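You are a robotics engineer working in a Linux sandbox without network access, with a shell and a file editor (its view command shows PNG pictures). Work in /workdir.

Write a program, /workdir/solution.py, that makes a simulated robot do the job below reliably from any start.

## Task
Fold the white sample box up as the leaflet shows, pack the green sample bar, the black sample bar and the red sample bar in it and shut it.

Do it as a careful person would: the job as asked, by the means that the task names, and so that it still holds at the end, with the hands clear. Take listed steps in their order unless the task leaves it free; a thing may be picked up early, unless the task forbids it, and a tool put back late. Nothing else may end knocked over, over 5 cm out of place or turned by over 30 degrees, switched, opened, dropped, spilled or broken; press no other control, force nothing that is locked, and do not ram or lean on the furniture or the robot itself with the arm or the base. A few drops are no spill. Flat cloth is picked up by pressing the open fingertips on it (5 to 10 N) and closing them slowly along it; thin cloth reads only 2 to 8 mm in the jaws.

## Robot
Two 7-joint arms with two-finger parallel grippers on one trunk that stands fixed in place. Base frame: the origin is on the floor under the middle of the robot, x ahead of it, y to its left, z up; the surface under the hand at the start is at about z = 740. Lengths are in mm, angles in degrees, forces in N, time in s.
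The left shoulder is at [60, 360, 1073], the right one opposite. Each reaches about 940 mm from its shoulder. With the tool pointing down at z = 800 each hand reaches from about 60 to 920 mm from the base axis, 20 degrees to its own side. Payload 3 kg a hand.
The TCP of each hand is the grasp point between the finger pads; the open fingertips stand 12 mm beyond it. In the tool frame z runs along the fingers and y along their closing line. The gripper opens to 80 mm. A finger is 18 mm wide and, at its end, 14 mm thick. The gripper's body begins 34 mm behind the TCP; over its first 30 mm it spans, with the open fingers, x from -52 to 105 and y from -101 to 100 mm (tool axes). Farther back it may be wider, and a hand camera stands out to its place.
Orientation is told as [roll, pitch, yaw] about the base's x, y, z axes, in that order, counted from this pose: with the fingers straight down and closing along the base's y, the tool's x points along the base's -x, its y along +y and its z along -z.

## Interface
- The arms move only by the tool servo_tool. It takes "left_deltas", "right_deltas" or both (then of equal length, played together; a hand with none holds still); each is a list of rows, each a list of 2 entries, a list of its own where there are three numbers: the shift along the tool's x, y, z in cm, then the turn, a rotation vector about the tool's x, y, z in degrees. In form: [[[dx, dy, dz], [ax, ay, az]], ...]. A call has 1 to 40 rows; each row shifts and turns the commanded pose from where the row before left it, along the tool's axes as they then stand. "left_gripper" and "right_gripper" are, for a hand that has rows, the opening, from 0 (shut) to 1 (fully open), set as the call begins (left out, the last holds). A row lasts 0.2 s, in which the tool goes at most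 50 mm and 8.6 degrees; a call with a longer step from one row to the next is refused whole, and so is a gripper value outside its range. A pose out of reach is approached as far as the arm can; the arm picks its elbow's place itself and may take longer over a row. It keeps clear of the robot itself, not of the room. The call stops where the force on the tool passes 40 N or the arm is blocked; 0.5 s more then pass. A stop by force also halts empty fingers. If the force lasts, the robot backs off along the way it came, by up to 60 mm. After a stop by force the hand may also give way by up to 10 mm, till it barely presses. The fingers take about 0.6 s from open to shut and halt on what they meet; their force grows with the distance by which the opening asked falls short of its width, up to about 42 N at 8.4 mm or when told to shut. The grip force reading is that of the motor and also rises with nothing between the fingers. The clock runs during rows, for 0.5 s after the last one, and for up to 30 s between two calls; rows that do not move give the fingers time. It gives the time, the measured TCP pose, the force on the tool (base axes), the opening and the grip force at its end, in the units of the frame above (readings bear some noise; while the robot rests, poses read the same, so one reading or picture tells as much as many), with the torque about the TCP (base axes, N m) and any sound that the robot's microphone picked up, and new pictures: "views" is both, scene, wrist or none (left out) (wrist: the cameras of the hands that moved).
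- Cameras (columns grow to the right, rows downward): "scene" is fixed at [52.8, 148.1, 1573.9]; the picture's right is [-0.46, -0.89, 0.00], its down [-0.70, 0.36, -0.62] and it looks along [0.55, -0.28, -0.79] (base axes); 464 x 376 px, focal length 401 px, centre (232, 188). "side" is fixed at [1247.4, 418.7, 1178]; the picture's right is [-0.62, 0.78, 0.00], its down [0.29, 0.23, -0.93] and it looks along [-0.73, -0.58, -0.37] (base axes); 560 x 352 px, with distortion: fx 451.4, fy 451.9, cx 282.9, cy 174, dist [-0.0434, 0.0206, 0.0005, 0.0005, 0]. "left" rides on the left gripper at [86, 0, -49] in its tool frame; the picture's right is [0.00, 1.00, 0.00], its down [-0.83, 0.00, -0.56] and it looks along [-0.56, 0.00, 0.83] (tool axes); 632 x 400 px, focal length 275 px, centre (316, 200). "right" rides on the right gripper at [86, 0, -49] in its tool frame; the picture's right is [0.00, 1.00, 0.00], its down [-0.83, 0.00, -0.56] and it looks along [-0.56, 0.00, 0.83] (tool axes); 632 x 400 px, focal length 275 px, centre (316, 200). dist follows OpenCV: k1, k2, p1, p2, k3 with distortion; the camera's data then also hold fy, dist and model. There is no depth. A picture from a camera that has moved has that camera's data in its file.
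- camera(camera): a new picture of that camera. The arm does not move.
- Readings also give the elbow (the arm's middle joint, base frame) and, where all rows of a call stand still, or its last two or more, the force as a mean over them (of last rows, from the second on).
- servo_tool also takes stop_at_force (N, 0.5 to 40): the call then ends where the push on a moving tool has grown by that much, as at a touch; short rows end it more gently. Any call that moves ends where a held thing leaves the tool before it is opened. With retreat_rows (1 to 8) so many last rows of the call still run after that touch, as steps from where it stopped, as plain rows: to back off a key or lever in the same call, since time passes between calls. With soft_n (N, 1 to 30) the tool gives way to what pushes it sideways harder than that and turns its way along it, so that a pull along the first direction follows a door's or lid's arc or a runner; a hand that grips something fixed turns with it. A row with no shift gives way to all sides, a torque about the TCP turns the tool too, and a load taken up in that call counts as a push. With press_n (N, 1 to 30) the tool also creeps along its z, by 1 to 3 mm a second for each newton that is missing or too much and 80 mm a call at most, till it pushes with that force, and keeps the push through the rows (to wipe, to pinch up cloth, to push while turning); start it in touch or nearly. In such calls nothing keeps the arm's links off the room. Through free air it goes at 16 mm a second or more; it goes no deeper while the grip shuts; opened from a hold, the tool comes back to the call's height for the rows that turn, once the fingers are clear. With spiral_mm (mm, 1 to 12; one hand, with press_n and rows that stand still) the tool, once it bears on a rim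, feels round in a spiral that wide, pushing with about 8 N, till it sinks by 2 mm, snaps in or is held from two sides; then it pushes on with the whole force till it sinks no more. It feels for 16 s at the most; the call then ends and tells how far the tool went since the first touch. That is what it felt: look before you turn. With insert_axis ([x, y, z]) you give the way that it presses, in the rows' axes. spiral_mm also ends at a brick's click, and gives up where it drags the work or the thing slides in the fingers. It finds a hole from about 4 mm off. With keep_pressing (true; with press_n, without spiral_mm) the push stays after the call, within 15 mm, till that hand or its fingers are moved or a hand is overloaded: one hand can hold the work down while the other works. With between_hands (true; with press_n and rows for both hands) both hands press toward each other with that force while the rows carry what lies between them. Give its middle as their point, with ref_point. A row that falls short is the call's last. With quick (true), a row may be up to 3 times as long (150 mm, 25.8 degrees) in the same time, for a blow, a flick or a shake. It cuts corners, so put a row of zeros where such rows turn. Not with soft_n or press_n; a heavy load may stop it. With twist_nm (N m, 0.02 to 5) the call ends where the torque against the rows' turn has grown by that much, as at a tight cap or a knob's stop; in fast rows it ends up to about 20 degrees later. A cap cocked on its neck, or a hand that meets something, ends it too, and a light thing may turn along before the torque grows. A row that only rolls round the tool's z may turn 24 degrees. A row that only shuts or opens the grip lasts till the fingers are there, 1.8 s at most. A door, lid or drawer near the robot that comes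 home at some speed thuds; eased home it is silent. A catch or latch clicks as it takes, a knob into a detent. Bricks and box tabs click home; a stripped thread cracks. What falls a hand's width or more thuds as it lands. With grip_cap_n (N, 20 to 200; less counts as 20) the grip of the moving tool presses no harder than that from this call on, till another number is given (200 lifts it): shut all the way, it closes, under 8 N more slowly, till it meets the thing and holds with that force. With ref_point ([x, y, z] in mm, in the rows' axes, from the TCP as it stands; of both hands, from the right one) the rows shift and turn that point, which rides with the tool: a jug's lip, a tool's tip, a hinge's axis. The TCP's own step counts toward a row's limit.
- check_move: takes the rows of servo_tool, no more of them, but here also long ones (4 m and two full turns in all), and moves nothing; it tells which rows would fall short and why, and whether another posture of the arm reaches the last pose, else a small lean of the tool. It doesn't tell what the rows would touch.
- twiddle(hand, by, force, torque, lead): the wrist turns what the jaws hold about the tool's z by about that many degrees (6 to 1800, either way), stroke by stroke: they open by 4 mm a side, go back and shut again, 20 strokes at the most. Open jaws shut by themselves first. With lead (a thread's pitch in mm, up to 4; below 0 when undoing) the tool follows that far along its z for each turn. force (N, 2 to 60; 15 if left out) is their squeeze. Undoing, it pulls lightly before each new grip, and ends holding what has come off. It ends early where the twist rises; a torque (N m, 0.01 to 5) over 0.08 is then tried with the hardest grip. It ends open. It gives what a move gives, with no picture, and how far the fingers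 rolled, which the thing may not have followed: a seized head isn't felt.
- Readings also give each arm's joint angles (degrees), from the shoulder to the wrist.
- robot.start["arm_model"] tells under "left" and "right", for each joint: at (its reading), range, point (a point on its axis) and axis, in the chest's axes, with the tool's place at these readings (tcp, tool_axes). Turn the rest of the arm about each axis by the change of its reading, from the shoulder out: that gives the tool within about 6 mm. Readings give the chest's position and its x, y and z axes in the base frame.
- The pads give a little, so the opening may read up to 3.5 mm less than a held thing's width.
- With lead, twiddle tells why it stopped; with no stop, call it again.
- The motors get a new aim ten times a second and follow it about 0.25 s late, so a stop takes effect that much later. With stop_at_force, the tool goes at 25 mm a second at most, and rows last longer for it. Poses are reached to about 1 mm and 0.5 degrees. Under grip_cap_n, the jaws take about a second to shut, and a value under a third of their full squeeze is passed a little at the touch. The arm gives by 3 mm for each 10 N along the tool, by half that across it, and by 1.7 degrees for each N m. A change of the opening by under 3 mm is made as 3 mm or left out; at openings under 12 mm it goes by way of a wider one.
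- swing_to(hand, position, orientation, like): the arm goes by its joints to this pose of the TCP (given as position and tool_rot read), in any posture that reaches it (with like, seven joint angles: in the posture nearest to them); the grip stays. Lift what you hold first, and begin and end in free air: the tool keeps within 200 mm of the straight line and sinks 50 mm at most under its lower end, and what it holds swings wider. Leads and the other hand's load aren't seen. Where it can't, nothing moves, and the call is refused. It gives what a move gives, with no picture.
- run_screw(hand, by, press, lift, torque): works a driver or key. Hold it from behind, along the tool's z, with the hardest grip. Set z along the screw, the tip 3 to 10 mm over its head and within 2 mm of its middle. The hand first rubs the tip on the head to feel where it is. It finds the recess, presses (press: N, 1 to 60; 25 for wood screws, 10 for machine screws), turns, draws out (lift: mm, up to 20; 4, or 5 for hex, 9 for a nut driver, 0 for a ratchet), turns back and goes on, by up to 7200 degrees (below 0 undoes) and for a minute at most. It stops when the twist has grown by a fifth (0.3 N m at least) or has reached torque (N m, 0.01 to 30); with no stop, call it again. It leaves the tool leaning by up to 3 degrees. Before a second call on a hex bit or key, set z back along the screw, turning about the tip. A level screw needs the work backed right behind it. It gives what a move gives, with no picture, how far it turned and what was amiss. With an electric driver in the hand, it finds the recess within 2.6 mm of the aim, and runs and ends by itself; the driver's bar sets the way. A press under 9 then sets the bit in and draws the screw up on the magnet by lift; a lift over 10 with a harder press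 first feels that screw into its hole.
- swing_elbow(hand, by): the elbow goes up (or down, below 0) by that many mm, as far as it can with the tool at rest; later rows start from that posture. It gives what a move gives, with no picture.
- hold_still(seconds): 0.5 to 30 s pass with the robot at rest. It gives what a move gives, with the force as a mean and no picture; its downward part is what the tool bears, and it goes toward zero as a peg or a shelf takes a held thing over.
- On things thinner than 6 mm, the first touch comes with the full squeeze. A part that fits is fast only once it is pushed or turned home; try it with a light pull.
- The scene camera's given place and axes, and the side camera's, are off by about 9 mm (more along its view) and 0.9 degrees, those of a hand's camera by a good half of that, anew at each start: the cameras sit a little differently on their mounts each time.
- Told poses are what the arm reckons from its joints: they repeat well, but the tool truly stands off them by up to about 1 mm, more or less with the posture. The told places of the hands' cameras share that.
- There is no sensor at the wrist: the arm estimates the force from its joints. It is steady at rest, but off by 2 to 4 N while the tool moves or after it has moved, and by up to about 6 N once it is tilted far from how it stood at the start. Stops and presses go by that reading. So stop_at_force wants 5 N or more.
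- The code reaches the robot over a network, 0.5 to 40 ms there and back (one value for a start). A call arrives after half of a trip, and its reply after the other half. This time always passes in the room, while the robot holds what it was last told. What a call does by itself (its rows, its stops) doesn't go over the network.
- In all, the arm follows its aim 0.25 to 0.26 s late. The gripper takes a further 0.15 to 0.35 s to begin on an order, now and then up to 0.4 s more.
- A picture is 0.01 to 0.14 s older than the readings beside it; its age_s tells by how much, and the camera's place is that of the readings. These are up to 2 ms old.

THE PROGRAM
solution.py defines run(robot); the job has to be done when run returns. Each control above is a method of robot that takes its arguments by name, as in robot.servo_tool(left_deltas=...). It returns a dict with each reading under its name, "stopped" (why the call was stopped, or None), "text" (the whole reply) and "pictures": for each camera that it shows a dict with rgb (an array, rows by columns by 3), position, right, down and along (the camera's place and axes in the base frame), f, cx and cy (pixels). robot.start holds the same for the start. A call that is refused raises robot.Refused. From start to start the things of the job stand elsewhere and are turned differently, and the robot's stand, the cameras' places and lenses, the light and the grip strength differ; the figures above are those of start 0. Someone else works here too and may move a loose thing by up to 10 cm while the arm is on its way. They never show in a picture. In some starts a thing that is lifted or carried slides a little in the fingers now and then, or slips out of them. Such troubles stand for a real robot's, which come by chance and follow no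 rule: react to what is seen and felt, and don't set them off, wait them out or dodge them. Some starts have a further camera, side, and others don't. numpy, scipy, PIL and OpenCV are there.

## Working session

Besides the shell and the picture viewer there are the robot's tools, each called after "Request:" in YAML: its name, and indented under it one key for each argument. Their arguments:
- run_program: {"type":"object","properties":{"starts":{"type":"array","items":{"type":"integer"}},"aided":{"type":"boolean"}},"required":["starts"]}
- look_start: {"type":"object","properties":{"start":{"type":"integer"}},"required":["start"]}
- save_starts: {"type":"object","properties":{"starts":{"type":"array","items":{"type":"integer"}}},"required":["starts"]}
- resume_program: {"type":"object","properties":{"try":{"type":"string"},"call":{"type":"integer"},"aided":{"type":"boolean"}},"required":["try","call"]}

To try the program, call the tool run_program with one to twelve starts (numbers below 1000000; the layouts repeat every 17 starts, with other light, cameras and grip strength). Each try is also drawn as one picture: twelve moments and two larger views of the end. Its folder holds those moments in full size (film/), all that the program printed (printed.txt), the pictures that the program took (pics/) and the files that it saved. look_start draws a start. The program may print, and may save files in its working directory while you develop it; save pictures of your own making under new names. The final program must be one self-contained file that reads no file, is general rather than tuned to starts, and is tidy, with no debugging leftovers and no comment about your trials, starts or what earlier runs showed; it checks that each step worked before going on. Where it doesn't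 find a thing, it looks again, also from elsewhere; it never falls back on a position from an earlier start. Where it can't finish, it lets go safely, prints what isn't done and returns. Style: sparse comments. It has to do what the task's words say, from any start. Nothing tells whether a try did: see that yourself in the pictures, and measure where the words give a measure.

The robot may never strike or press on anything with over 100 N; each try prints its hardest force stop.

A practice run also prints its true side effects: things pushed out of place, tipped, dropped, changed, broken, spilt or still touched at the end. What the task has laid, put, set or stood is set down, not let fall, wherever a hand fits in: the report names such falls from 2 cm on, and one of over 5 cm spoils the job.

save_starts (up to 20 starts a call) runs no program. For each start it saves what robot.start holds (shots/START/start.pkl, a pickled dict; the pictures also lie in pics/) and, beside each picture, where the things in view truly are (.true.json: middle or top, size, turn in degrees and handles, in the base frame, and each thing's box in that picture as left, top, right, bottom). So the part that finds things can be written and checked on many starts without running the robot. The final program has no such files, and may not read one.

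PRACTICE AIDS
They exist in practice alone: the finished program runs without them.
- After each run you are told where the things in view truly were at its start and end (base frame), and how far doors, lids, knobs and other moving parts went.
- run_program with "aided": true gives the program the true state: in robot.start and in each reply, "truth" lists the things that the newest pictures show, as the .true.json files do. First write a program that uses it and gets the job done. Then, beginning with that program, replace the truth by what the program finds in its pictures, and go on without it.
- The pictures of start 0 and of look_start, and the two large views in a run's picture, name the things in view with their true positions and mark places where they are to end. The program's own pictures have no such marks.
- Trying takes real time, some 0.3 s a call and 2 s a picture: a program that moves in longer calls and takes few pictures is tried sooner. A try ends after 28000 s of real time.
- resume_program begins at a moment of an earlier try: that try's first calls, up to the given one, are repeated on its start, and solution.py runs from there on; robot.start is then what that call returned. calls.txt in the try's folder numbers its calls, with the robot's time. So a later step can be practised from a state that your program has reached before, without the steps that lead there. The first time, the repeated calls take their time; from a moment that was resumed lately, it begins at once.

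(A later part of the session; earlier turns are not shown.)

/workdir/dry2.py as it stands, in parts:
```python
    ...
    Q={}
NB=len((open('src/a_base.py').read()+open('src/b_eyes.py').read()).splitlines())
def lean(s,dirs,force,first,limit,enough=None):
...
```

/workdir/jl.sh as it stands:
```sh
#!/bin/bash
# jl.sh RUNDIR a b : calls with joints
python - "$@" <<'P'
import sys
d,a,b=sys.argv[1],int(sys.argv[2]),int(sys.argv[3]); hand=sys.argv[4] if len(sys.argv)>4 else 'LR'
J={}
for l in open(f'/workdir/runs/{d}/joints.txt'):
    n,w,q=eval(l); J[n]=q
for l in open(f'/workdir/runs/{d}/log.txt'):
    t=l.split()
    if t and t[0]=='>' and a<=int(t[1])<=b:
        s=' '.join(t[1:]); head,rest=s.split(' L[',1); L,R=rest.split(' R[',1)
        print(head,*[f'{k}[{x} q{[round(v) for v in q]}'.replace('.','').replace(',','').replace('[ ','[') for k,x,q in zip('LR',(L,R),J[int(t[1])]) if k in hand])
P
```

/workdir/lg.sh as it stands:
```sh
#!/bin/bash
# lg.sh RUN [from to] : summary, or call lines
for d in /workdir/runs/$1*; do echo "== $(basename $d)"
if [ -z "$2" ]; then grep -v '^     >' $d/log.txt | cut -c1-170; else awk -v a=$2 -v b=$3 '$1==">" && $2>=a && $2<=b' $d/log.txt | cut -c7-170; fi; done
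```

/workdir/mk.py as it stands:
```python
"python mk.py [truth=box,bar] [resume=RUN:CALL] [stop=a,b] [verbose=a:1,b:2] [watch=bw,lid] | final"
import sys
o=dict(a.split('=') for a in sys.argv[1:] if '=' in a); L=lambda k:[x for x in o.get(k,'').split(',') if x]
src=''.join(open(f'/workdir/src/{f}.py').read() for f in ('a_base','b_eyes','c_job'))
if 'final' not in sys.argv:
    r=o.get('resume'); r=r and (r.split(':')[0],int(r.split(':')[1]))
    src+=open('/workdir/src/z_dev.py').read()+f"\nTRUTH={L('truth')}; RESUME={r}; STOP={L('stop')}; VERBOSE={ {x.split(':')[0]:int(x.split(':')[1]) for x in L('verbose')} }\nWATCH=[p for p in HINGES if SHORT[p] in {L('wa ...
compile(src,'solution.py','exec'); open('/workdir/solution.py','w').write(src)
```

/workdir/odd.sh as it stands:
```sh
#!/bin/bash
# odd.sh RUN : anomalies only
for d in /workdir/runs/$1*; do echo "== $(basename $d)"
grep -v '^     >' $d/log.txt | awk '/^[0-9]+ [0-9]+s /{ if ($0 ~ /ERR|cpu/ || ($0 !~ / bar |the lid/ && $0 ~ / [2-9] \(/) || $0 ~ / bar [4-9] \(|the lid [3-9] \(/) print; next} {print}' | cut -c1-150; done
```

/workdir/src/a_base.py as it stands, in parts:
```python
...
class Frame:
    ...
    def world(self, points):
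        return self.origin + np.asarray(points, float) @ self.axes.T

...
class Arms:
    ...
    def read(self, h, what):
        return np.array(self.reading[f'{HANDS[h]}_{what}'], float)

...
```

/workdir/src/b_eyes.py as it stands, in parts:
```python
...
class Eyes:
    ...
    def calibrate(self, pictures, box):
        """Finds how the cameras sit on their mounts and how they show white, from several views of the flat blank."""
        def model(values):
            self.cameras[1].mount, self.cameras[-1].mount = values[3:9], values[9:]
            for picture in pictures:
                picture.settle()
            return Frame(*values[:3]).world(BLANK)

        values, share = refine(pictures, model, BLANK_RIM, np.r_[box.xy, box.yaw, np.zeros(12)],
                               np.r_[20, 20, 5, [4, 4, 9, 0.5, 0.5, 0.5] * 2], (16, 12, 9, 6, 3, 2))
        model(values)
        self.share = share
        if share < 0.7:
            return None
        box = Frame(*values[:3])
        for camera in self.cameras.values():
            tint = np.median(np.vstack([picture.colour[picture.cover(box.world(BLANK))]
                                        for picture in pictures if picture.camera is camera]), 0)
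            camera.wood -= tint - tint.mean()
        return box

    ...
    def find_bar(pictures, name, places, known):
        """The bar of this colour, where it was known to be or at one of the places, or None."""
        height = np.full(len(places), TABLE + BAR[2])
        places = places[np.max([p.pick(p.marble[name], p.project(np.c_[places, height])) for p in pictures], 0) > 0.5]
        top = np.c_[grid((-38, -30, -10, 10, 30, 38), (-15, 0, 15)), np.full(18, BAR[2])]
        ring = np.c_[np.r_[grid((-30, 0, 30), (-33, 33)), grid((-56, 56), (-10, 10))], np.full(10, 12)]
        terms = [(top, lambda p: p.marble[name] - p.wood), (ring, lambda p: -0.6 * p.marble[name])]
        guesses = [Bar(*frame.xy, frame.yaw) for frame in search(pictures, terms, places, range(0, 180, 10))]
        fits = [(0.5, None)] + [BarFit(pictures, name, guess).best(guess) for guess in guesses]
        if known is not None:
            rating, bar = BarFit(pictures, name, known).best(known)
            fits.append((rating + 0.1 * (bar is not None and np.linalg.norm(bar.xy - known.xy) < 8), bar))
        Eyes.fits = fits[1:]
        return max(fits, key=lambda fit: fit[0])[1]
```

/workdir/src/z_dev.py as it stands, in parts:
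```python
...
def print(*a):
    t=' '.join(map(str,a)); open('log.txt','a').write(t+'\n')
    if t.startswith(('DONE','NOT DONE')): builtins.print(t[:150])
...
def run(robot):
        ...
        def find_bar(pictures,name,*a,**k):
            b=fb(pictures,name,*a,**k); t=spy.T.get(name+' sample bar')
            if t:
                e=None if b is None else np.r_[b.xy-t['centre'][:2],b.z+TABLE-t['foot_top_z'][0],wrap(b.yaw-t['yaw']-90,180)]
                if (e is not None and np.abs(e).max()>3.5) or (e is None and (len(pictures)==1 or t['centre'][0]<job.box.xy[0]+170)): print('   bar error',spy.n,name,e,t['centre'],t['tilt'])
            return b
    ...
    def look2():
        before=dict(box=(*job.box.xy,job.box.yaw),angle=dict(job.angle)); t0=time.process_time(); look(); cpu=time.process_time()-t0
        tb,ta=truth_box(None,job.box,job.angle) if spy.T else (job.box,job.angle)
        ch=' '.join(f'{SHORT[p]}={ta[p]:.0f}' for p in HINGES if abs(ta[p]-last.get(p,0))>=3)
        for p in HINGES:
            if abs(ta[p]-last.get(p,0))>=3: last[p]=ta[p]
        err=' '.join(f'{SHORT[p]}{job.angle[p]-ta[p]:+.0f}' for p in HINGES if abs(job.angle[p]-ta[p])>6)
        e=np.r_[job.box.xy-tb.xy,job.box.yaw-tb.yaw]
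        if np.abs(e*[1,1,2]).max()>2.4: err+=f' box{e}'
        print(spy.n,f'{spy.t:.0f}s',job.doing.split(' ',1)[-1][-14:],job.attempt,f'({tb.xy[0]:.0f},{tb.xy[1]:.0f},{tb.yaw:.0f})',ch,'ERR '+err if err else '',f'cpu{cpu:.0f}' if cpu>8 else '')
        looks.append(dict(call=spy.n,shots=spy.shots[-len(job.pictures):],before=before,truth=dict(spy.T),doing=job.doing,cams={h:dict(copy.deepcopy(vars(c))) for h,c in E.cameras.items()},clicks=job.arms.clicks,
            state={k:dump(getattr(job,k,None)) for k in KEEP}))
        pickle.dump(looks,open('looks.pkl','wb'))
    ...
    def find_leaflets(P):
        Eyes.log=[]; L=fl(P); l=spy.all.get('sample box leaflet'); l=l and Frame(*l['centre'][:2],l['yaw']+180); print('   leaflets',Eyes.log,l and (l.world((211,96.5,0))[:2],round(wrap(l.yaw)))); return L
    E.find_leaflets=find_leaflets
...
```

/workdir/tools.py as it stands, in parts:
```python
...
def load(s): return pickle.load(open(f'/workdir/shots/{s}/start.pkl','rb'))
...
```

```bash
cd /workdir && ./lg.sh 053; grep lift_edge runs/053_start16/log.txt | cut -c7-120
```

```text
== 053_start16
236 534s survey 0 (579,57,0) fw=89 wt=81 iw=98 s+=89 fe+=90 be+=91 s-=89 fe-=90 be-=92  
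260 594s up the flap 1 (583,49,-2) lf=99  
278 634s up a wing 1 (584,51,-1) w+=47  
295 674s up a wing 1 (584,49,-2) w-=43  
NOT DONE folding up a wing dev stop
 242 lift_edge L[-320. 16. 44.] F[1. 2. 1.] g0 R[-171. -42. 6.] F[-7. 0. 25.] g0
 243 lift_edge L[-320. 17. 5.] F[0. 2. 1.] g0 R[-171. -41. 6.] F[-6. -1. 25.] g0
 244 lift_edge L[-320. 17. 0.] F[-1. 3. 6.] g0 R[-171. -41. 6.] F[-6. -1. 25.] g0
 245 lift_edge L[-320. 18. 2.] F[1. 2. 1.] g0 R[-171. -41. 6.] F[-6. -1. 25.] g0
 246 lift_edge L[-313. 17. 2.] F[ 0. 1. -0.] g0 R[-171. -41. 6.] F[-6. -1. 25.] g0
 247 lift_edge L[-311. 17. 1.] F[0. 1. 0.] g0 R[-171. -41. 6.] F[-6. -1. 25.] g0
 248 lift_edge L[-310. 17. 1.] F[-4. 2. 1.] g0 R[-171. -41. 6.] F[-5. -1. 24.] g0
 249 lift_edge L[-308. 18. 1.] F[-7. 2. 2.] g0 R[-169. -41. 6.] F[-1. 1. 22.] g0
 250 lift_edge L[-306. 18. 1.] F[-9. 4. 3.] g0 R[-168. -42. 6.] F[ 0. 0. 22.] g0
 251 lift_edge L[-305. 18. 1.] F[-11. 4. 4.] g0 R[-167. -42. 6.] F[ 2. -0. 21.] g0
 266 lift_edge L[-205. 148. 45.] F[-0. 1. 2.] g0 R[-166. -43. 6.] F[-6. -4. 22.] g0
 267 lift_edge L[-206. 148. 5.] F[1. 1. 1.] g0 R[-166. -43. 6.] F[-6. -4. 22.] g0
 268 lift_edge L[-205. 148. -1.] F[1. 1. 0.] g0 R[-166. -43. 6.] F[-5. -4. 21.] g0
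 269 lift_edge L[-205. 148. -1.] F[1. 2. 1.] g0 R[-166. -43. 6.] F[-5. -4. 21.] g0
 270 lift_edge L[-205. 141. -1.] F[2. 3. 0.] g0 R[-166. -43. 6.] F[-5. -4. 21.] g0
 271 lift_edge L[-205. 140. -1.] F[3. 8. 1.] g0 R[-166. -43. 6.] F[-5. -4. 22.] g0
 272 lift_edge L[-205. 139. -1.] F[ 1. 13. 2.] g0 R[-165. -44. 6.] F[-4. -5. 21.] g0
 273 lift_edge L[-205. 139. -1.] F[ 1. 14. 2.] g0 R[-165. -44. 6.] F[-4. -6. 21.] g0
 283 lift_edge L[-166. 43. 6.] F[-7. 2. 23.] g0 R[-206. -147. 45.] F[-0. 1. -0.] g0
 284 lift_edge L[-166. 43. 6.] F[-6. 3. 23.] g0 R[-206. -147. 5.] F[0. 1. 1.] g0
 285 lift_edge L[-166. 43. 6.] F[-6. 2. 22.] g0 R[-206. -146. 0.] F[-1. -1. 3.] g0
 286 lift_edge L[-166. 43. 6.] F[-6. 3. 22.] g0 R[-206. -147. 0.] F[-2. 0. 1.] g0
 287 lift_edge L[-166. 43. 6.] F[-6. 2. 22.] g0 R[-206. -140. 1.] F[-1. 0. 0.] g0
 288 lift_edge L[-166. 43. 6.] F[-6. 2. 22.] g0 R[-206. -140. 1.] F[-0. -5. 0.] g0
 289 lift_edge L[-166. 44. 6.] F[-4. 4. 22.] g0 R[-206. -139. 1.] F[ -1. -11. 3.] g0
 290 lift_edge L[-165. 44. 6.] F[-3. 5. 22.] g0 R[-206. -138. 1.] F[ -1. -13. 3.] g0
```

```bash
cd /workdir && python - <<'P'
import re
p='src/b_eyes.py'; s=open(p).read()
s=s.replace("        self.share = share\n","")
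s=re.sub(r" +Eyes\.log = .*\n","",s); s=s.replace("        Eyes.fits = fits[1:]\n","")
open(p,'w').write(s)
p='src/z_dev.py'; s=open(p).read()
s=s.replace("Eyes.log=[]; L=fl(P);","L=fl(P);").replace("print('   leaflets',Eyes.log,","(len(L)<2 or l is None or np.linalg.norm(L[0].world((211,0,0))[:2]-l.world((211,96.5,0))[:2])>8) and print('   leaflets',[x.world((211,0,0))[:2] for x in L],")
s=s.replace("np.abs(e).max()>3.5","np.abs(e).max()>5").replace("if cpu>8","if cpu>20").replace("abs(job.angle[p]-ta[p])>6)","abs(job.angle[p]-ta[p])>(8 if p not in ('top','inner') else 25))")
open(p,'w').write(s)
P
cp -r src src_bak53; python mk.py
```

```text
(no output)
```

Request:
run_program:
  starts: [0,2,4,5,6,8]
  aided: true

```text
start 0: the program ran to its end; ended at 825 s after 333 calls; force stops 0; side effects: none; picture: runs/054_start0/film.png
truly, at the start (base frame, mm): white sample box middle [585.0, -111.0, 741.0], turned 81.0 degrees; green sample bar middle [807.0, 24.0, 749.0], turned -118.0 degrees; white sample box inside top [584.0, -111.0, 743.0], turned 81.0 degrees; black sample bar middle [825.0, -121.0, 749.0], turned -166.0 degrees; red sample bar middle [829.0, -229.0, 749.0], turned -4.0 degrees; sample box leaflet middle [538.0, -405.0, 873.0], turned -177.0 degrees; white sample box left back ear middle [470.0, -212.0, 741.0], turned to 0.0 degrees (shut 90.0, open 0.0); white sample box left side middle [567.0, -228.0, 741.0], turned to 0.0 degrees (shut 90.0, open 0.0); white sample box left lid wing middle [377.0, -187.0, 741.0], turned to 0.0 degrees (shut 90.0, open 0.0); white sample box right side middle [604.0, 6.0, 741.0], turned to 0.0 degrees (shut 90.0, open 0.0); white sample box right back ear middle [507.0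, 21.0, 741.0], turned to 0.0 degrees (shut 90.0, open 0.0); white sample box right front ear middle [703.0, -10.0, 741.0], turned to -0.0 degrees (shut 90.0, open 0.0); white sample box left front ear middle [666.0, -243.0, 741.0], turned to -0.0 degrees (shut 90.0, open 0.0); white sample box back wall middle [488.0, -95.0, 741.0], turned to -0.0 degrees (shut 90.0, open 0.0); white sample box lid middle [396.0, -81.0, 741.0], turned to 0.0 degrees (shut 90.0, open 0.0); white sample box right lid wing middle [411.0, 26.0, 741.0], turned to 0.0 degrees (shut 90.0, open 0.0)
truly, at the end (base frame, mm): white sample box middle [507.0, 10.0, 742.0], turned 90.0 degrees; green sample bar middle [807.0, 24.0, 749.0], turned -118.0 degrees; white sample box inside top [505.0, 10.0, 743.0], turned 90.0 degrees; black sample bar middle [825.0, -121.0, 749.0], turned -166.0 degrees; red sample bar middle [829.0, -229.0, 749.0], turned -4.0 degrees; white sample box wall top middle [580.0, 11.0, 785.0], turned to 82.5 degrees (shut 90.0, open 0.0); white sample box right side middle [506.0, 107.0, 763.0], turned to 88.8 degrees (shut 90.0, open 0.0); white sample box right front ear middle [579.0, 81.0, 764.0], turned to 89.5 degrees (shut 90.0, open 0.0); white sample box left side middle [507.0, -87.0, 763.0], turned to 88.8 degrees (shut 90.0, open 0.0); white sample box left front ear middle [581.0, -59.0, 764.0], turned to 89.5 degrees (shut 90.0, open 0.0); white sample box inner wall middle [576.0, 11.0, 764.0], turned to 96.5 degrees (shut 90.0, open 0.0); white sample box front wall middle [583.0, 11.0, 763.0], turned to 89.4 degrees (shut 90.0, open 0.0); white sample box right back ear middle [428.0, 83.0, 764.0], turned to 79.5 degrees (shut 90.0, open 0.0);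 white sample box left back ear middle [429.0, -63.0, 764.0], turned to 78.6 degrees (shut 90.0, open 0.0); sample box leaflet middle [538.0, -405.0, 873.0], turned -177.0 degrees; white sample box back wall middle [408.0, 10.0, 742.0], turned to -0.5 degrees (shut 90.0, open 0.0)
truly, parts that move: white sample box left back ear turns from 90 (shut) to 0 (open) degrees: 0 at the start, 0 to 136.3 on the way, 78.6 at the end; white sample box left side turns from 90 (shut) to 0 (open) degrees: 0 at the start, 0 to 132.7 on the way, 88.8 at the end; white sample box left lid wing turns from 90 (shut) to 0 (open) degrees: 0 at the start, 0 to 0.2 on the way, 0.2 at the end; white sample box right side turns from 90 (shut) to 0 (open) degrees: 0 at the start, -0.5 to 134.4 on the way, 88.8 at the end; white sample box right back ear turns from 90 (shut) to 0 (open) degrees: 0 at the start, -0.5 to 137.7 on the way, 79.5 at the end; white sample box right front ear turns from 90 (shut) to 0 (open) degrees: -0 at the start, -0.6 to 139 on the way, 89.5 at the end; white sample box left front ear turns from 90 (shut) to 0 (open) degrees: -0 at the start, -0 to 139.9 on the way, 89.5 at the end; white sample box back wall turns from 90 (shut) to 0 (open) degrees: -0 at the start, -1.7 to 0.7 on the way, -0.5 at the end
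NOT DONE rolling over the front wall it did not work after several tries

start 2: the program ran to its end; ended at 901 s after 379 calls; force stops 0; side effects: none; picture: runs/054_start2/film.png
truly, at the start (base frame, mm): white sample box middle [540.0, -101.0, 741.0], turned 83.0 degrees; green sample bar middle [797.0, -16.0, 749.0], turned 24.0 degrees; white sample box inside top [539.0, -101.0, 743.0], turned 83.0 degrees; black sample bar middle [808.0, -171.0, 749.0], turned 154.0 degrees; red sample bar middle [790.0, -282.0, 749.0], turned 138.0 degrees; sample box leaflet middle [523.0, -491.0, 873.0], turned 172.0 degrees; white sample box right back ear middle [457.0, 27.0, 741.0], turned to 0.0 degrees (shut 90.0, open 0.0); white sample box right side middle [554.0, 16.0, 741.0], turned to 0.0 degrees (shut 90.0, open 0.0); white sample box right lid wing middle [360.0, 29.0, 741.0], turned to 0.0 degrees (shut 90.0, open 0.0); white sample box back wall middle [443.0, -90.0, 741.0], turned to -0.0 degrees (shut 90.0, open 0.0); white sample box right front ear middle [654.0, 4.0, 741.0], turned to -0.0 degrees (shut 90.0, open 0.0); white sample box lid middle [350.0, -79.0, 741.0], turned to 0.0 degrees (shut 90.0, open 0.0); white sample box left side middle [527.0, -218.0, 741.0], turned to 0.0 degrees (shut 90.0, open 0.0); white sample box front wall middle [638.0, -112.0, 741.0], turned to -0.0 degrees (shut 90.0, open 0.0); white sample box left back ear middle [430.0, -207.0, 741.0], turned to 0.0 degrees (shut 90.0, open 0.0); white sample box lid flap middle [263.0, -68.0, 741.0], turned to 0.0 degrees (shut 90.0, open 0.0)
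truly, at the end (base frame, mm): white sample box middle [553.0, -42.0, 741.0], turned 90.0 degrees; green sample bar middle [550.0, 19.0, 752.0], turned 90.0 degrees; white sample box inside top [551.0, -42.0, 743.0], turned 90.0 degrees; black sample bar middle [550.0, -102.0, 752.0], turned -90.0 degrees; red sample bar middle [549.0, -42.0, 752.0], turned -90.0 degrees; white sample box wall top middle [626.0, -42.0, 785.0], turned to 78.3 degrees (shut 90.0, open 0.0); white sample box right lid wing middle [550.0, 51.0, 765.0], turned to 87.4 degrees (shut 90.0, open 0.0); white sample box right side middle [552.0, 55.0, 763.0], turned to 89.4 degrees (shut 90.0, open 0.0); white sample box left lid wing middle [550.0, -135.0, 765.0], turned to 87.4 degrees (shut 90.0, open 0.0); white sample box right front ear middle [626.0, 28.0, 763.0], turned to 89.5 degrees (shut 90.0, open 0.0); white sample box left side middle [553.0, -139.0, 763.0], turned to 89.4 degrees (shut 90.0, open 0.0); white sample box left front ear middle [626.0, -111.0, 763.0], turned to 89.5 degrees (shut 90.0, open 0.0); white sample box lid middle [548.0, -42.0, 781.0], turned to 92.0 degrees (shut 90.0, open 0.0); white sample box inner wall middle [622.0, -42.0, 765.0], turned to 100.5 degrees (shut 90.0, open 0.0); white sample box front wall middle [629.0, -42.0, 763.0], turned to 89.5 degrees (shut 90.0, open 0.0); white sample box right back ear middle [480.0, 30.0, 763.0], turned to 91.7 degrees (shut 90.0, open 0.0)
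truly, parts that move: white sample box right back ear turns from 90 (shut) to 0 (open) degrees: 0 at the start, 0 to 157.2 on the way, 91.7 at the end; white sample box right side turns from 90 (shut) to 0 (open) degrees: 0 at the start, -0.1 to 131 on the way, 89.4 at the end; white sample box right lid wing turns from 90 (shut) to 0 (open) degrees: 0 at the start, -1.5 to 92.8 on the way, 87.4 at the end; white sample box back wall turns from 90 (shut) to 0 (open) degrees: -0 at the start, -0.8 to 90.7 on the way, 90.7 at the end; white sample box right front ear turns from 90 (shut) to 0 (open) degrees: -0 at the start, -0 to 137.6 on the way, 89.5 at the end; white sample box lid turns from 90 (shut) to 0 (open) degrees: 0 at the start, -0.4 to 92 on the way, 92 at the end; white sample box left side turns from 90 (shut) to 0 (open) degrees: 0 at the start, 0 to 134.2 on the way, 89.4 at the end; white sample box front wall turns from 90 (shut) to 0 (open) degrees: -0 at the start, -0.3 to 90.6 on the way, 89.5 at the end
DONE 901

start 4: the program ran to its end; ended at 103 s after 61 calls; force stops 0; side effects: none; picture: runs/054_start4/film.png
truly, at the start (base frame, mm): white sample box middle [609.0, -185.0, 741.0], turned 126.0 degrees; green sample bar middle [834.0, -71.0, 749.0], turned -156.0 degrees; white sample box inside top [608.0, -186.0, 743.0], turned 126.0 degrees; black sample bar middle [893.0, -207.0, 749.0], turned 179.0 degrees; red sample bar middle [830.0, -381.0, 749.0], turned 98.0 degrees; white sample box lid flap middle [382.0, -348.0, 741.0], turned to 0.0 degrees (shut 90.0, open 0.0); white sample box left lid wing middle [515.0, -386.0, 741.0], turned to 0.0 degrees (shut 90.0, open 0.0); white sample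 box lid middle [454.0, -296.0, 741.0], turned to 0.0 degrees (shut 90.0, open 0.0); white sample box right front ear middle [622.0, -30.0, 741.0], turned to -0.0 degrees (shut 90.0, open 0.0); white sample box right side middle [540.0, -89.0, 741.0], turned to 0.0 degrees (shut 90.0, open 0.0); sample box leaflet middle [623.0, -567.0, 873.0], turned -176.0 degrees; white sample box left back ear middle [599.0, -337.0, 741.0], turned to 0.0 degrees (shut 90.0, open 0.0); white sample box right back ear middle [461.0, -146.0, 741.0], turned to 0.0 degrees (shut 90.0, open 0.0); white sample box back wall middle [529.0, -242.0, 741.0], turned to -0.0 degrees (shut 90.0, open 0.0); white sample box right lid wing middle [388.0, -210.0, 741.0], turned to 0.0 degrees (shut 90.0, open 0.0); white sample box front wall middle [689.0, -127.0, 741.0], turned to -0.0 degrees (shut 90.0, open 0.0)
truly, at the end (base frame, mm): white sample box middle [515.0, -118.0, 742.0], turned 104.0 degrees; green sample bar middle [834.0, -71.0, 749.0], turned -156.0 degrees; white sample box inside top [514.0, -118.0, 743.0], turned 104.0 degrees; black sample bar middle [893.0, -207.0, 749.0], turned 179.0 degrees; red sample bar middle [830.0, -381.0, 749.0], turned 98.0 degrees; white sample box left back ear middle [448.0, -255.0, 742.0], turned to 0.0 degrees (shut 90.0, open 0.0); white sample box right side middle [488.0, -3.0, 742.0], turned to 0.0 degrees (shut 90.0, open 0.0); white sample box left side middle [543.0, -232.0, 742.0], turned to 0.0 degrees (shut 90.0, open 0.0); white sample box right back ear middle [393.0, -26.0, 742.0], turned to 0.0 degrees (shut 90.0, open 0.0); white sample box left lid wing middle [352.0, -268.0, 742.0], turned to 0.0 degrees (shut 90.0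, open 0.0); white sample box right front ear middle [585.0, 21.0, 742.0], turned to 0.0 degrees (shut 90.0, open 0.0); white sample box back wall middle [420.0, -141.0, 742.0], turned to -0.0 degrees (shut 90.0, open 0.0); white sample box lid middle [329.0, -162.0, 742.0], turned to -0.0 degrees (shut 90.0, open 0.0); white sample box left front ear middle [640.0, -209.0, 742.0], turned to 0.0 degrees (shut 90.0, open 0.0); white sample box right lid wing middle [301.0, -58.0, 742.0], turned to 0.0 degrees (shut 90.0, open 0.0); white sample box front wall middle [611.0, -95.0, 741.0], turned to 0.0 degrees (shut 90.0, open 0.0)
truly, parts that move: white sample box lid flap turns from 90 (shut) to 0 (open) degrees: 0 at the start, 0 to 0 on the way, 0 at the end; white sample box left lid wing turns from 90 (shut) to 0 (open) degrees: 0 at the start, 0 to 0 on the way, 0 at the end; white sample box lid turns from 90 (shut) to 0 (open) degrees: 0 at the start, 0 to 0 on the way, -0 at the end; white sample box right front ear turns from 90 (shut) to 0 (open) degrees: -0 at the start, -0 to -0 on the way, 0 at the end; white sample box right side turns from 90 (shut) to 0 (open) degrees: 0 at the start, 0 to 0 on the way, 0 at the end; white sample box left back ear turns from 90 (shut) to 0 (open) degrees: 0 at the start, 0 to 0 on the way, 0 at the end; white sample box right back ear turns from 90 (shut) to 0 (open) degrees: 0 at the start, 0 to 0 on the way, 0 at the end; white sample box back wall turns from 90 (shut) to 0 (open) degrees: -0 at the start, -0 to -0 on the way, -0 at the end
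NOT DONE folding up a side it did not work after several tries

start 5: the program ran to its end; ended at 810 s after 341 calls; force stops 1, the hardest at 40 N; side effects: none; picture: runs/054_start5/film.png
truly, at the start (base frame, mm): white sample box middle [585.0, -51.0, 741.0], turned 110.0 degrees; green sample bar middle [780.0, 52.0, 749.0], turned -121.0 degrees; white sample box inside top [584.0, -51.0, 743.0], turned 110.0 degrees; black sample bar middle [825.0, -107.0, 749.0], turned -32.0 degrees; red sample bar middle [835.0, -339.0, 749.0], turned 161.0 degrees; sample box leaflet middle [540.0, -414.0, 873.0], turned 173.0 degrees; white sample box right front ear middle [639.0, 94.0, 741.0], turned to -0.0 degrees (shut 90.0, open 0.0); white sample box left back ear middle [534.0, -195.0, 741.0], turned to 0.0 degrees (shut 90.0, open 0.0); white sample box left lid wing middle [440.0, -219.0, 741.0], turned to 0.0 degrees (shut 90.0, open 0.0); white sample box left side middle [626.0, -162.0, 741.0], turned to 0.0 degrees (shut 90.0, open 0.0); white sample box right side middle [545.0, 60.0, 741.0], turned to 0.0 degrees (shut 90.0, open 0.0); white sample box back wall middle [493.0, -85.0, 741.0], turned to -0.0 degrees (shut 90.0, open 0.0); white sample box lid middle [406.0, -117.0, 741.0], turned to 0.0 degrees (shut 90.0, open 0.0); white sample box inner wall middle [724.0, 0.0, 741.0], turned to 0.0 degrees (shut 90.0, open 0.0); white sample box wall top middle [701.0, -9.0, 741.0], turned to -0.0 degrees (shut 90.0, open 0.0); white sample box front wall middle [678.0, -17.0, 741.0], turned to -0.0 degrees (shut 90.0, open 0.0)
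truly, at the end (base frame, mm): white sample box middle [510.0, 9.0, 742.0], turned 92.0 degrees; green sample bar middle [780.0, 52.0, 749.0], turned -121.0 degrees; white sample box inside top [508.0, 9.0, 743.0], turned 92.0 degrees; black sample bar middle [825.0, -107.0, 749.0], turned -32.0 degrees; red sample bar middle [835.0, -339.0, 749.0], turned 161.0 degrees; white sample box wall top middle [583.0, 11.0, 785.0], turned to 82.0 degrees (shut 90.0, open 0.0); white sample box left side middle [513.0, -88.0, 763.0], turned to 88.8 degrees (shut 90.0, open 0.0); white sample box right front ear middle [581.0, 81.0, 764.0], turned to 89.5 degrees (shut 90.0, open 0.0); white sample box right side middle [507.0, 106.0, 763.0], turned to 88.8 degrees (shut 90.0, open 0.0); white sample box left front ear middle [585.0, -59.0, 764.0], turned to 89.5 degrees (shut 90.0, open 0.0); white sample box inner wall middle [579.0, 11.0, 764.0], turned to 96.9 degrees (shut 90.0, open 0.0); white sample box front wall middle [586.0, 11.0, 763.0], turned to 89.4 degrees (shut 90.0, open 0.0); white sample box left back ear middle [434.0, -67.0, 764.0], turned to 78.2 degrees (shut 90.0, open 0.0); white sample box right back ear middle [430.0, 79.0, 764.0], turned to 79.4 degrees (shut 90.0, open 0.0); sample box leaflet middle [540.0, -414.0, 873.0], turned 173.0 degrees; white sample box back wall middle [411.0, 6.0, 742.0], turned to -0.6 degrees (shut 90.0, open 0.0)
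truly, parts that move: white sample box right front ear turns from 90 (shut) to 0 (open) degrees: -0 at the start, -2 to 138.1 on the way, 89.5 at the end; white sample box left back ear turns from 90 (shut) to 0 (open) degrees: 0 at the start, 0 to 135.6 on the way, 78.2 at the end; white sample box left lid wing turns from 90 (shut) to 0 (open) degrees: 0 at the start, 0 to 0.1 on the way, 0.1 at the end; white sample box left side turns from 90 (shut) to 0 (open) degrees: 0 at the start, 0 to 133.5 on the way, 88.8 at the end; white sample box right side turns from 90 (shut) to 0 (open) degrees: 0 at the start, -1.2 to 135.3 on the way, 88.8 at the end; white sample box back wall turns from 90 (shut) to 0 (open) degrees: -0 at the start, -2.6 to 0.9 on the way, -0.6 at the end; white sample box lid turns from 90 (shut) to 0 (open) degrees: 0 at the start, 0 to 2 on the way, 0.5 at the end; white sample box inner wall turns from 90 (shut) to 0 (open) degrees: 0 at the start, 0 to 108.7 on the way, 96.9 at the end
NOT DONE rolling over the front wall it did not work after several tries

start 6: the program ran to its end; ended at 1178 s after 520 calls; force stops 2, the hardest at 40 N; side effects: none; picture: runs/054_start6/film.png
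truly, at the start (base frame, mm): white sample box middle [590.0, -40.0, 741.0], turned 125.0 degrees; green sample bar middle [863.0, 33.0, 749.0], turned -101.0 degrees; white sample box inside top [589.0, -41.0, 743.0], turned 125.0 degrees; black sample bar middle [887.0, -113.0, 749.0], turned 163.0 degrees; red sample bar middle [850.0, -226.0, 749.0], turned -13.0 degrees; sample box leaflet middle [572.0, -399.0, 873.0], turned -174.0 degrees; white sample box left back ear middle [579.0, -193.0, 741.0], turned to 0.0 degrees (shut 90.0, open 0.0); white sample box left lid wing middle [494.0, -241.0, 741.0], turned to 0.0 degrees (shut 90.0, open 0.0); white sample box left side middle [658.0, -136.0, 741.0], turned to 0.0 degrees (shut 90.0, open 0.0); white sample box back wall middle [510.0, -97.0, 741.0], turned to -0.0 degrees (shut 90.0, open 0.0); white sample box right front ear middle [603.0, 114.0, 741.0], turned to -0.0 degrees (shut 90.0, open 0.0); white sample box lid middle [434.0, -151.0, 741.0], turned to 0.0 degrees (shut 90.0, open 0.0); white sample box lid flap middle [362.0, -202.0, 741.0], turned to 0.0 degrees (shut 90.0, open 0.0); white sample box inner wall middle [710.0, 46.0, 741.0], turned to 0.0 degrees (shut 90.0, open 0.0); white sample box wall top middle [690.0, 31.0, 741.0], turned to -0.0 degrees (shut 90.0, open 0.0); white sample box left front ear middle [740.0, -78.0, 741.0], turned to -0.0 degrees (shut 90.0, open 0.0)
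truly, at the end (base frame, mm): white sample box middle [552.0, 59.0, 741.0], turned 90.0 degrees; white sample box inside top [551.0, 59.0, 743.0], turned 90.0 degrees; black sample bar middle [548.0, -3.0, 752.0], turned -90.0 degrees; red sample bar middle [549.0, 59.0, 752.0], turned 90.0 degrees; white sample box wall top middle [626.0, 59.0, 785.0], turned to 79.8 degrees (shut 90.0, open 0.0); white sample box right lid wing middle [550.0, 152.0, 765.0], turned to 87.4 degrees (shut 90.0, open 0.0); white sample box left lid wing middle [550.0, -34.0, 765.0], turned to 87.4 degrees (shut 90.0, open 0.0); white sample box right side middle [552.0, 156.0, 763.0], turned to 89.5 degrees (shut 90.0, open 0.0); white sample box left side middle [553.0, -38.0, 763.0], turned to 89.4 degrees (shut 90.0, open 0.0); white sample box lid middle [548.0, 59.0, 781.0], turned to 91.9 degrees (shut 90.0, open 0.0); white sample box inner wall middle [622.0, 59.0, 765.0], turned to 99.1 degrees (shut 90.0, open 0.0); white sample box front wall middle [629.0, 59.0, 763.0], turned to 89.4 degrees (shut 90.0, open 0.0); white sample box left back ear middle [480.0, -14.0, 763.0], turned to 91.9 degrees (shut 90.0, open 0.0); white sample box lid flap middle [615.0, 59.0, 761.0], turned to 99.9 degrees (shut 90.0, open 0.0); white sample box back wall middle [476.0, 59.0, 763.0], turned to 90.7 degrees (shut 90.0, open 0.0); sample box leaflet middle [572.0, -399.0, 873.0], turned -174.0 degrees
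truly, parts that move: white sample box left back ear turns from 90 (shut) to 0 (open) degrees: 0 at the start, -1.3 to 156.6 on the way, 91.9 at the end; white sample box left lid wing turns from 90 (shut) to 0 (open) degrees: 0 at the start, 0 to 97.9 on the way, 87.4 at the end; white sample box left side turns from 90 (shut) to 0 (open) degrees: 0 at the start, 0 to 134.9 on the way, 89.4 at the end; white sample box back wall turns from 90 (shut) to 0 (open) degrees: -0 at the start, -0.8 to 90.7 on the way, 90.7 at the end; white sample box right front ear turns from 90 (shut) to 0 (open) degrees: -0 at the start, -0 to 141.3 on the way, 89.5 at the end; white sample box lid turns from 90 (shut) to 0 (open) degrees: 0 at the start, -0.7 to 91.9 on the way, 91.9 at the end; white sample box lid flap turns from 90 (shut) to 0 (open) degrees: 0 at the start, 0 to 169.9 on the way, 99.9 at the end; white sample box inner wall turns from 90 (shut) to 0 (open) degrees: 0 at the start, 0 to 109.7 on the way, 99.1 at the end
DONE 1178

start 8: the program ran to its end; ended at 1105 s after 465 calls; force stops 1, the hardest at 41 N; side effects: none; picture: runs/054_start8/film.png
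truly, at the start (base frame, mm): white sample box middle [569.0, -18.0, 741.0], turned 99.0 degrees; green sample bar middle [831.0, 69.0, 749.0], turned 25.0 degrees; white sample box inside top [567.0, -18.0, 743.0], turned 99.0 degrees; black sample bar middle [819.0, -60.0, 749.0], turned -30.0 degrees; red sample bar middle [818.0, -175.0, 749.0], turned 96.0 degrees; sample box leaflet middle [564.0, -351.0, 873.0], turned -169.0 degrees; white sample box right side middle [551.0, 99.0, 741.0], turned to 0.0 degrees (shut 90.0, open 0.0); white sample box right front ear middle [651.0, 114.0, 741.0], turned to -0.0 degrees (shut 90.0, open 0.0); white sample box right back ear middle [455.0, 85.0, 741.0], turned to 0.0 degrees (shut 90.0, open 0.0); white sample box front wall middle [666.0, -3.0, 741.0], turned to -0.0 degrees (shut 90.0, open 0.0); white sample box wall top middle [691.0, 1.0, 741.0], turned to -0.0 degrees (shut 90.0, open 0.0); white sample box back wall middle [472.0, -32.0, 741.0], turned to -0.0 degrees (shut 90.0, open 0.0); white sample box inner wall middle [715.0, 4.0, 741.0], turned to 0.0 degrees (shut 90.0, open 0.0); white sample box right lid wing middle [361.0, 61.0, 741.0], turned to 0.0 degrees (shut 90.0, open 0.0); white sample box left side middle [586.0, -134.0, 741.0], turned to 0.0 degrees (shut 90.0, open 0.0); white sample box lid middle [380.0, -46.0, 741.0], turned to 0.0 degrees (shut 90.0, open 0.0)
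truly, at the end (base frame, mm): white sample box middle [548.0, 55.0, 741.0], turned 91.0 degrees; green sample bar middle [545.0, 115.0, 752.0], turned -92.0 degrees; white sample box inside top [546.0, 55.0, 743.0], turned 91.0 degrees; black sample bar middle [541.0, -7.0, 752.0], turned 90.0 degrees; red sample bar middle [545.0, 53.0, 752.0], turned 91.0 degrees; white sample box wall top middle [621.0, 57.0, 785.0], turned to 76.5 degrees (shut 90.0, open 0.0); white sample box left lid wing middle [547.0, -37.0, 765.0], turned to 87.4 degrees (shut 90.0, open 0.0); white sample box right lid wing middle [543.0, 148.0, 765.0], turned to 87.4 degrees (shut 90.0, open 0.0); white sample box left side middle [550.0, -41.0, 763.0], turned to 89.6 degrees (shut 90.0, open 0.0); white sample box right side middle [546.0, 152.0, 763.0], turned to 89.5 degrees (shut 90.0, open 0.0); white sample box right front ear middle [620.0, 127.0, 763.0], turned to 89.6 degrees (shut 90.0, open 0.0); white sample box lid middle [543.0, 55.0, 781.0], turned to 92.2 degrees (shut 90.0, open 0.0); white sample box inner wall middle [617.0, 57.0, 765.0], turned to 102.3 degrees (shut 90.0, open 0.0); white sample box front wall middle [625.0, 57.0, 763.0], turned to 89.5 degrees (shut 90.0, open 0.0); white sample box right back ear middle [474.0, 126.0, 763.0], turned to 91.7 degrees (shut 90.0, open 0.0); white sample box lid flap middle [611.0, 57.0, 761.0], turned to 99.9 degrees (shut 90.0, open 0.0)
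truly, parts that move: white sample box right side turns from 90 (shut) to 0 (open) degrees: 0 at the start, -1 to 136 on the way, 89.5 at the end; white sample box right front ear turns from 90 (shut) to 0 (open) degrees: -0 at the start, -3.3 to 139.5 on the way, 89.6 at the end; white sample box right back ear turns from 90 (shut) to 0 (open) degrees: 0 at the start, -3.3 to 152.1 on the way, 91.7 at the end; white sample box front wall turns from 90 (shut) to 0 (open) degrees: -0 at the start, -2 to 91.4 on the way, 89.5 at the end; white sample box wall top turns from 90 (shut) to 0 (open) degrees: -0 at the start, -0.1 to 93 on the way, 76.5 at the end; white sample box back wall turns from 90 (shut) to 0 (open) degrees: -0 at the start, -2.7 to 90.6 on the way, 90.6 at the end; white sample box inner wall turns from 90 (shut) to 0 (open) degrees: 0 at the start, 0 to 109.7 on the way, 102.3 at the end; white sample box right lid wing turns from 90 (shut) to 0 (open) degrees: 0 at the start, -0.6 to 91.6 on the way, 87.4 at the end
DONE 1105
```

```bash
cd /workdir; ./odd.sh 054
```

```text
== 054_start0
167 419s the front wall 1 (508,8,-0) fw=89 wt=81 iw=98 s+=89 fe+=90 s-=89 fe-=90 ERR wt-76 cpu31
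200 502s the front wall 2 (508,8,-0)  ERR wt-79 cpu23
233 581s the front wall 3 (507,8,0)  ERR wt-61 cpu24
266 662s the front wall 4 (507,9,0)  ERR wt-74 cpu27
299 744s the front wall 5 (507,10,0)  ERR wt-75 cpu25
333 825s the front wall 6 (507,10,0)  ERR wt-61 cpu23
NOT DONE rolling over the front wall it did not work after several tries
== 054_start2
72 152s up a side 1 (503,-43,0) s-=78 ERR s--12 
   ! 146 stopped in row 3 (left hand): the held thing left the tool; the comman
170 419s the front wall 1 (506,-44,0) fw=89 wt=81 iw=98 s+=89 fe+=90 s-=89 fe-=90  cpu32
369 875s the lid 1 (552,-42,0) bw=88 lid=77 w+=87 w-=87 ERR lf-22 
379 901s the lid 2 (553,-42,0) lid=92 lf=66 ERR w+-8 
DONE 901
== 054_start4
folding up a side: out of reach
folding up a side: out of reach
folding up a side: out of reach
folding up a side: out of reach
folding up a side: out of reach
folding up a side: out of reach
folding up a side: out of reach
NOT DONE folding up a side it did not work after several tries
== 054_start5
   ! 22 stopped in row 9 (right hand): the force on the tool passed its limit 
      left [630.  25. 757.] [ 20.  46.  10. 104.   3.  26. -61.] [1. 0. 2.] [ 0.  2. -0.]
      right [409. -23. 757.] [ 30.  28.  13. 140.  16.   6. -68.] [-3.  0.  1.] [-1. -0.  2.]
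folding up a side: stopped in row 9 (right hand): the force on the tool passed its limit at 40 N (the readings are from after the stop); the commanded
174 419s the front wall 1 (510,7,1) fw=89 wt=81 iw=98 s+=89 fe+=90 s-=89 fe-=90 ERR wt-57 cpu33
208 504s the front wall 2 (510,8,2)  ERR wt-58 cpu23
241 580s the front wall 3 (510,7,1)  ERR wt-78 cpu22
275 657s the front wall 4 (510,8,2)  ERR wt-77 cpu21
308 732s the front wall 5 (509,9,2)  ERR wt-74 
341 810s the front wall 6 (510,9,2)  ERR wt-71 cpu21
NOT DONE rolling over the front wall it did not work after several tries
== 054_start6
   ! 23 stopped in row 16 (right hand): the force on the tool passed its limit
      left [617.  78. 756.] [ 13.  42.  13. 112.   1.  22. -66.] [-0.  0.  0.] [-1.  0.  1.]
      right [391.  39. 757.] [ 49.  31.   4. 134.  30.   9. -70.] [ 0. -1.  3.] [-0. -0. -1.]
folding up a side: stopped in row 16 (right hand): the force on the tool passed its limit at 40 N (the readings are from after the stop); the commande
194 463s the front wall 1 (507,58,0) fw=89 wt=81 iw=98 s+=89 fe+=90 s-=89 fe-=90  cpu32
297 708s up a wing 2 (577,52,1) w+=48  
   ! 306 stopped in row 4 (right hand): the force on the tool passed its limit 
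      left [414.  96. 759.] [  25.   27.    8.  136.   26.   34. -117.] [-2.  3.  4.] [-1. -1.  2.]
      right [373. -94. 753.] [ 36.  23.   2. 151.  -9.   6.  46.] [-0. -3.  2.] [ 2.  2. -1.]
folding up a wing: stopped in row 4 (right hand): the force on the tool passed its limit at 40 N (the readings are from after the stop); the commanded
332 777s up a wing 2 (578,50,-1) w-=50  
packing the black bar: the bar has moved
439 1011s the black bar 4 (547,57,0)   
packing the red bar: the bar has moved
480 1091s the red bar 4 (548,60,0)   
494 1120s the red bar 5 (548,60,0)   
510 1154s the lid 1 (552,59,0) bw=88 lid=77 w+=87 w-=87 ERR lf-22 
520 1178s the lid 2 (552,59,0) lid=92 ERR lf-35 w+-9 w--8 
DONE 1178
== 054_start8
   ! 173 stopped in row 3 (left hand): the force on the tool passed its limit a
      left [568. 112. 807.] [ 32.  28.  -6. 124.   5.  27. -67.] [-0.  0.  5.] [ 0. -1.  2.]
      right [400. -66. 861.] [ 51.   7. -17. 151. -63.   5.  46.] [-1. -2. -0.] [ 2. -0. -1.]
rolling over the front wall: stopped in row 3 (left hand): the force on the tool passed its limit at 41 N (the readings are from after the stop); the 
185 456s the front wall 1 (510,60,0) fw=41 wt=45 iw=63 lf=3 s-=76 ERR wt+30 iw-28 cpu70
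   ! 201 stopped in row 4 (left hand): the held thing left the tool; the comman
   ! 204 stopped in row 4 (left hand): the held thing left the tool; the comman
224 560s the front wall 2 (510,60,-0) fw=89 wt=81 iw=98 s+=89 fe+=90 s-=89 fe-=90 ERR fe+-10 cpu33
packing the green bar: no bar under the finger
455 1077s the lid 1 (547,55,1) iw=102 bw=89 lid=76 w+=87 w-=86 ERR lf-20 w-+9 
   ! 457 stopped in row 2 (left hand): the force on the tool changed by as much
465 1105s the lid 2 (548,55,1) lid=92 lf=66 ERR w+-10 w--11 
DONE 1105
```

```bash
cd /workdir
python - <<'P'
import pickle
for n in (2,6,8):
    L=pickle.load(open(f'/workdir/runs/054_start{n}/looks.pkl','rb'))
    print(n,[(l['doing'].split()[-1],round(l['truth'].get('white sample box wall top',{'now':-1})['now'],1)) for l in L[9:] if l['truth'].get('white sample box wall top',{'now':-1})['now']>60])
P
./jl.sh 054_start4 17 26; ./jl.sh 054_start5 17 23;  ./jl.sh 054_start8 164 174 L; grep -E "^1[0-9]+ [0-9]+s" runs/054_start8/log.txt | tail -4;  grep -E "camera" runs/054_start0/calls.txt | awk '$1>158 && $1<170'; ls runs/054_start0/pics | sed -n 30,44p | tr '\n' ' '
```

```text
2 [('wall', 80.7), ('ear', 80.0), ('ear', 79.5), ('ear', 79.1), ('flap', 79.1), ('wing', 79.1), ('wing', 79.1), ('wall', 78.5), ('wall', 78.3), ('wall', 78.3), ('bar', 78.3), ('bar', 78.3), ('bar', 78.3), ('bar', 78.3), ('bar', 78.3), ('lid', 78.3), ('lid', 78.3)]
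6 [('wall', 80.6), ('ear', 80.2), ('ear', 80.3), ('ear', 79.9), ('flap', 79.9), ('wing', 79.9), ('wing', 79.9), ('wing', 79.9), ('wing', 79.9), ('wall', 79.7), ('wall', 79.8), ('wall', 79.8), ('bar', 79.8), ('bar', 79.8), ('bar', 79.8), ('bar', 79.8), ('bar', 79.8), ('bar', 79.8), ('bar', 79.8), ('bar', 79.8), ('bar', 79.8), ('bar', 79.8), ('bar', 79.8), ('bar', 79.8), ('lid', 79.8), ('lid', 79.8)]
8 [('wall', 80.7), ('ear', 79.7), ('ear', 78.7), ('ear', 78.4), ('flap', 78.4), ('wing', 77.8), ('wing', 77.9), ('wing', 77.9), ('wall', 77.7), ('wall', 76.5), ('wall', 76.5), ('bar', 76.5), ('bar', 76.5), ('bar', 76.5), ('bar', 76.5), ('bar', 76.5), ('bar', 76.5), ('lid', 76.5), ('lid', 76.5)]
17 drag L[111 20 70] F[-2 -1 -2] g0 q[31 55 6 73 -3 42 -18] R[-114 -3 69] F[-1 -1 -2] g0 q[-1 17 12 140 12 28 -126]
18 drag L[111 20 9] F[-0 -1 -1] g0 q[32 63 6 70 -3 39 -18] R[-115 -3 9] F[0 1 -1] g0 q[-1 27 12 138 11 21 -126]
19 drag L[111 19 5] F[-1 2 3] g0 q[32 63 6 69 -3 39 -18] R[-115 -3 5] F[-2 1 7] g0 q[-1 28 12 137 10 20 -126]
20 drag L[111 19 5] F[-1 5 6] g0 q[32 63 6 69 -3 39 -18] R[-115 -3 5] F[-2 0 7] g0 q[-1 28 12 137 10 20 -126]
21 drag L[111 19 5] F[0 3 7] g0 q[32 63 6 69 -3 38 -18] R[-115 -3 5] F[-2 0 7] g0 q[-1 28 12 137 10 20 -126]
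22 slide_box L[67 87 5] F[3 -5 7] g0 q[23 52 16 92 -8 31 -51] R[-134 201 5] F[-1 -2 6] g0 q[20 24 21 151 33 -1 -84]
23 view L[-51 134 280] F[-1 -2 -1] g0 q[16 -5 23 130 2 54 -52] R[-51 -135 281] F[-0 1 0] g0 q[15 -21 3 147 2 54 -73]
24 straighten L[-50 136 280] F[-0 -1 -2] g0 q[38 -5 1 130 0 55 -51] R[-50 -135 281] F[0 1 0] g0 q[15 -21 3 147 2 54 -73]
18 drag L[110 21 69] F[-2 1 1] g0 q[25 44 4 93 6 36 -47] R[-115 -4 70] F[-2 -3 -3] g0 q[13 19 18 139 12 22 -91]
19 drag L[110 21 8] F[1 -1 1] g0 q[25 52 5 90 6 31 -47] R[-115 -4 9] F[-2 0 -3] g0 q[14 29 16 136 10 14 -91]
20 drag L[110 21 5] F[-3 0 9] g0 q[25 52 5 90 6 31 -47] R[-115 -4 5] F[-4 1 2] g0 q[14 30 16 136 10 14 -91]
21 drag L[110 21 5] F[-3 0 9] g0 q[25 52 5 90 6 31 -47] R[-115 -4 5] F[-5 0 8] g0 q[14 30 16 136 10 14 -91]
164 seat_tabs L[64 15 46] F[-3 4 19] g0 q[35 32 -5 120 4 28 -63]
165 seat_tabs L[65 14 46] F[-4 5 24] g0 q[35 32 -5 120 4 28 -62]
166 seat_tabs L[66 14 46] F[-4 4 26] g0 q[35 32 -5 120 4 28 -62]
167 seat_tabs L[67 14 45] F[-3 5 28] g0 q[35 32 -5 119 4 28 -62]
168 seat_tabs L[62 15 62] F[0 1 -1] g0 q[34 29 -4 120 4 31 -62]
169 seat_tabs L[63 55 58] F[0 1 12] g0 q[31 28 -4 124 4 28 -66]
170 seat_tabs L[64 55 57] F[-4 4 26] g0 q[32 28 -6 124 6 28 -67]
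171 seat_tabs L[64 55 56] F[-6 5 32] g0 q[32 28 -6 124 6 28 -67]
172 seat_tabs L[64 55 54] F[-7 5 36] g0 q[32 28 -6 124 6 27 -67]
100 243s in an ear 1 (504,58,1) be-=79  
113 284s in an ear 1 (504,58,1) fe+=81  
125 323s in an ear 1 (504,59,1) s-=72 fe-=81  
185 456s the front wall 1 (510,60,0) fw=41 wt=45 iw=63 lf=3 s-=76 ERR wt+30 iw-28 cpu70
163 405.8 s camera
164 405.8 s camera
166 418.6 s camera
167 418.6 s camera
030_left.png 031_right.json 031_right.png 040_left.json 040_left.png 041_right.json 041_right.png 065_left.json 065_left.png 066_right.json 066_right.png 090_left.json 090_left.png 091_right.json 091_right.png 
```

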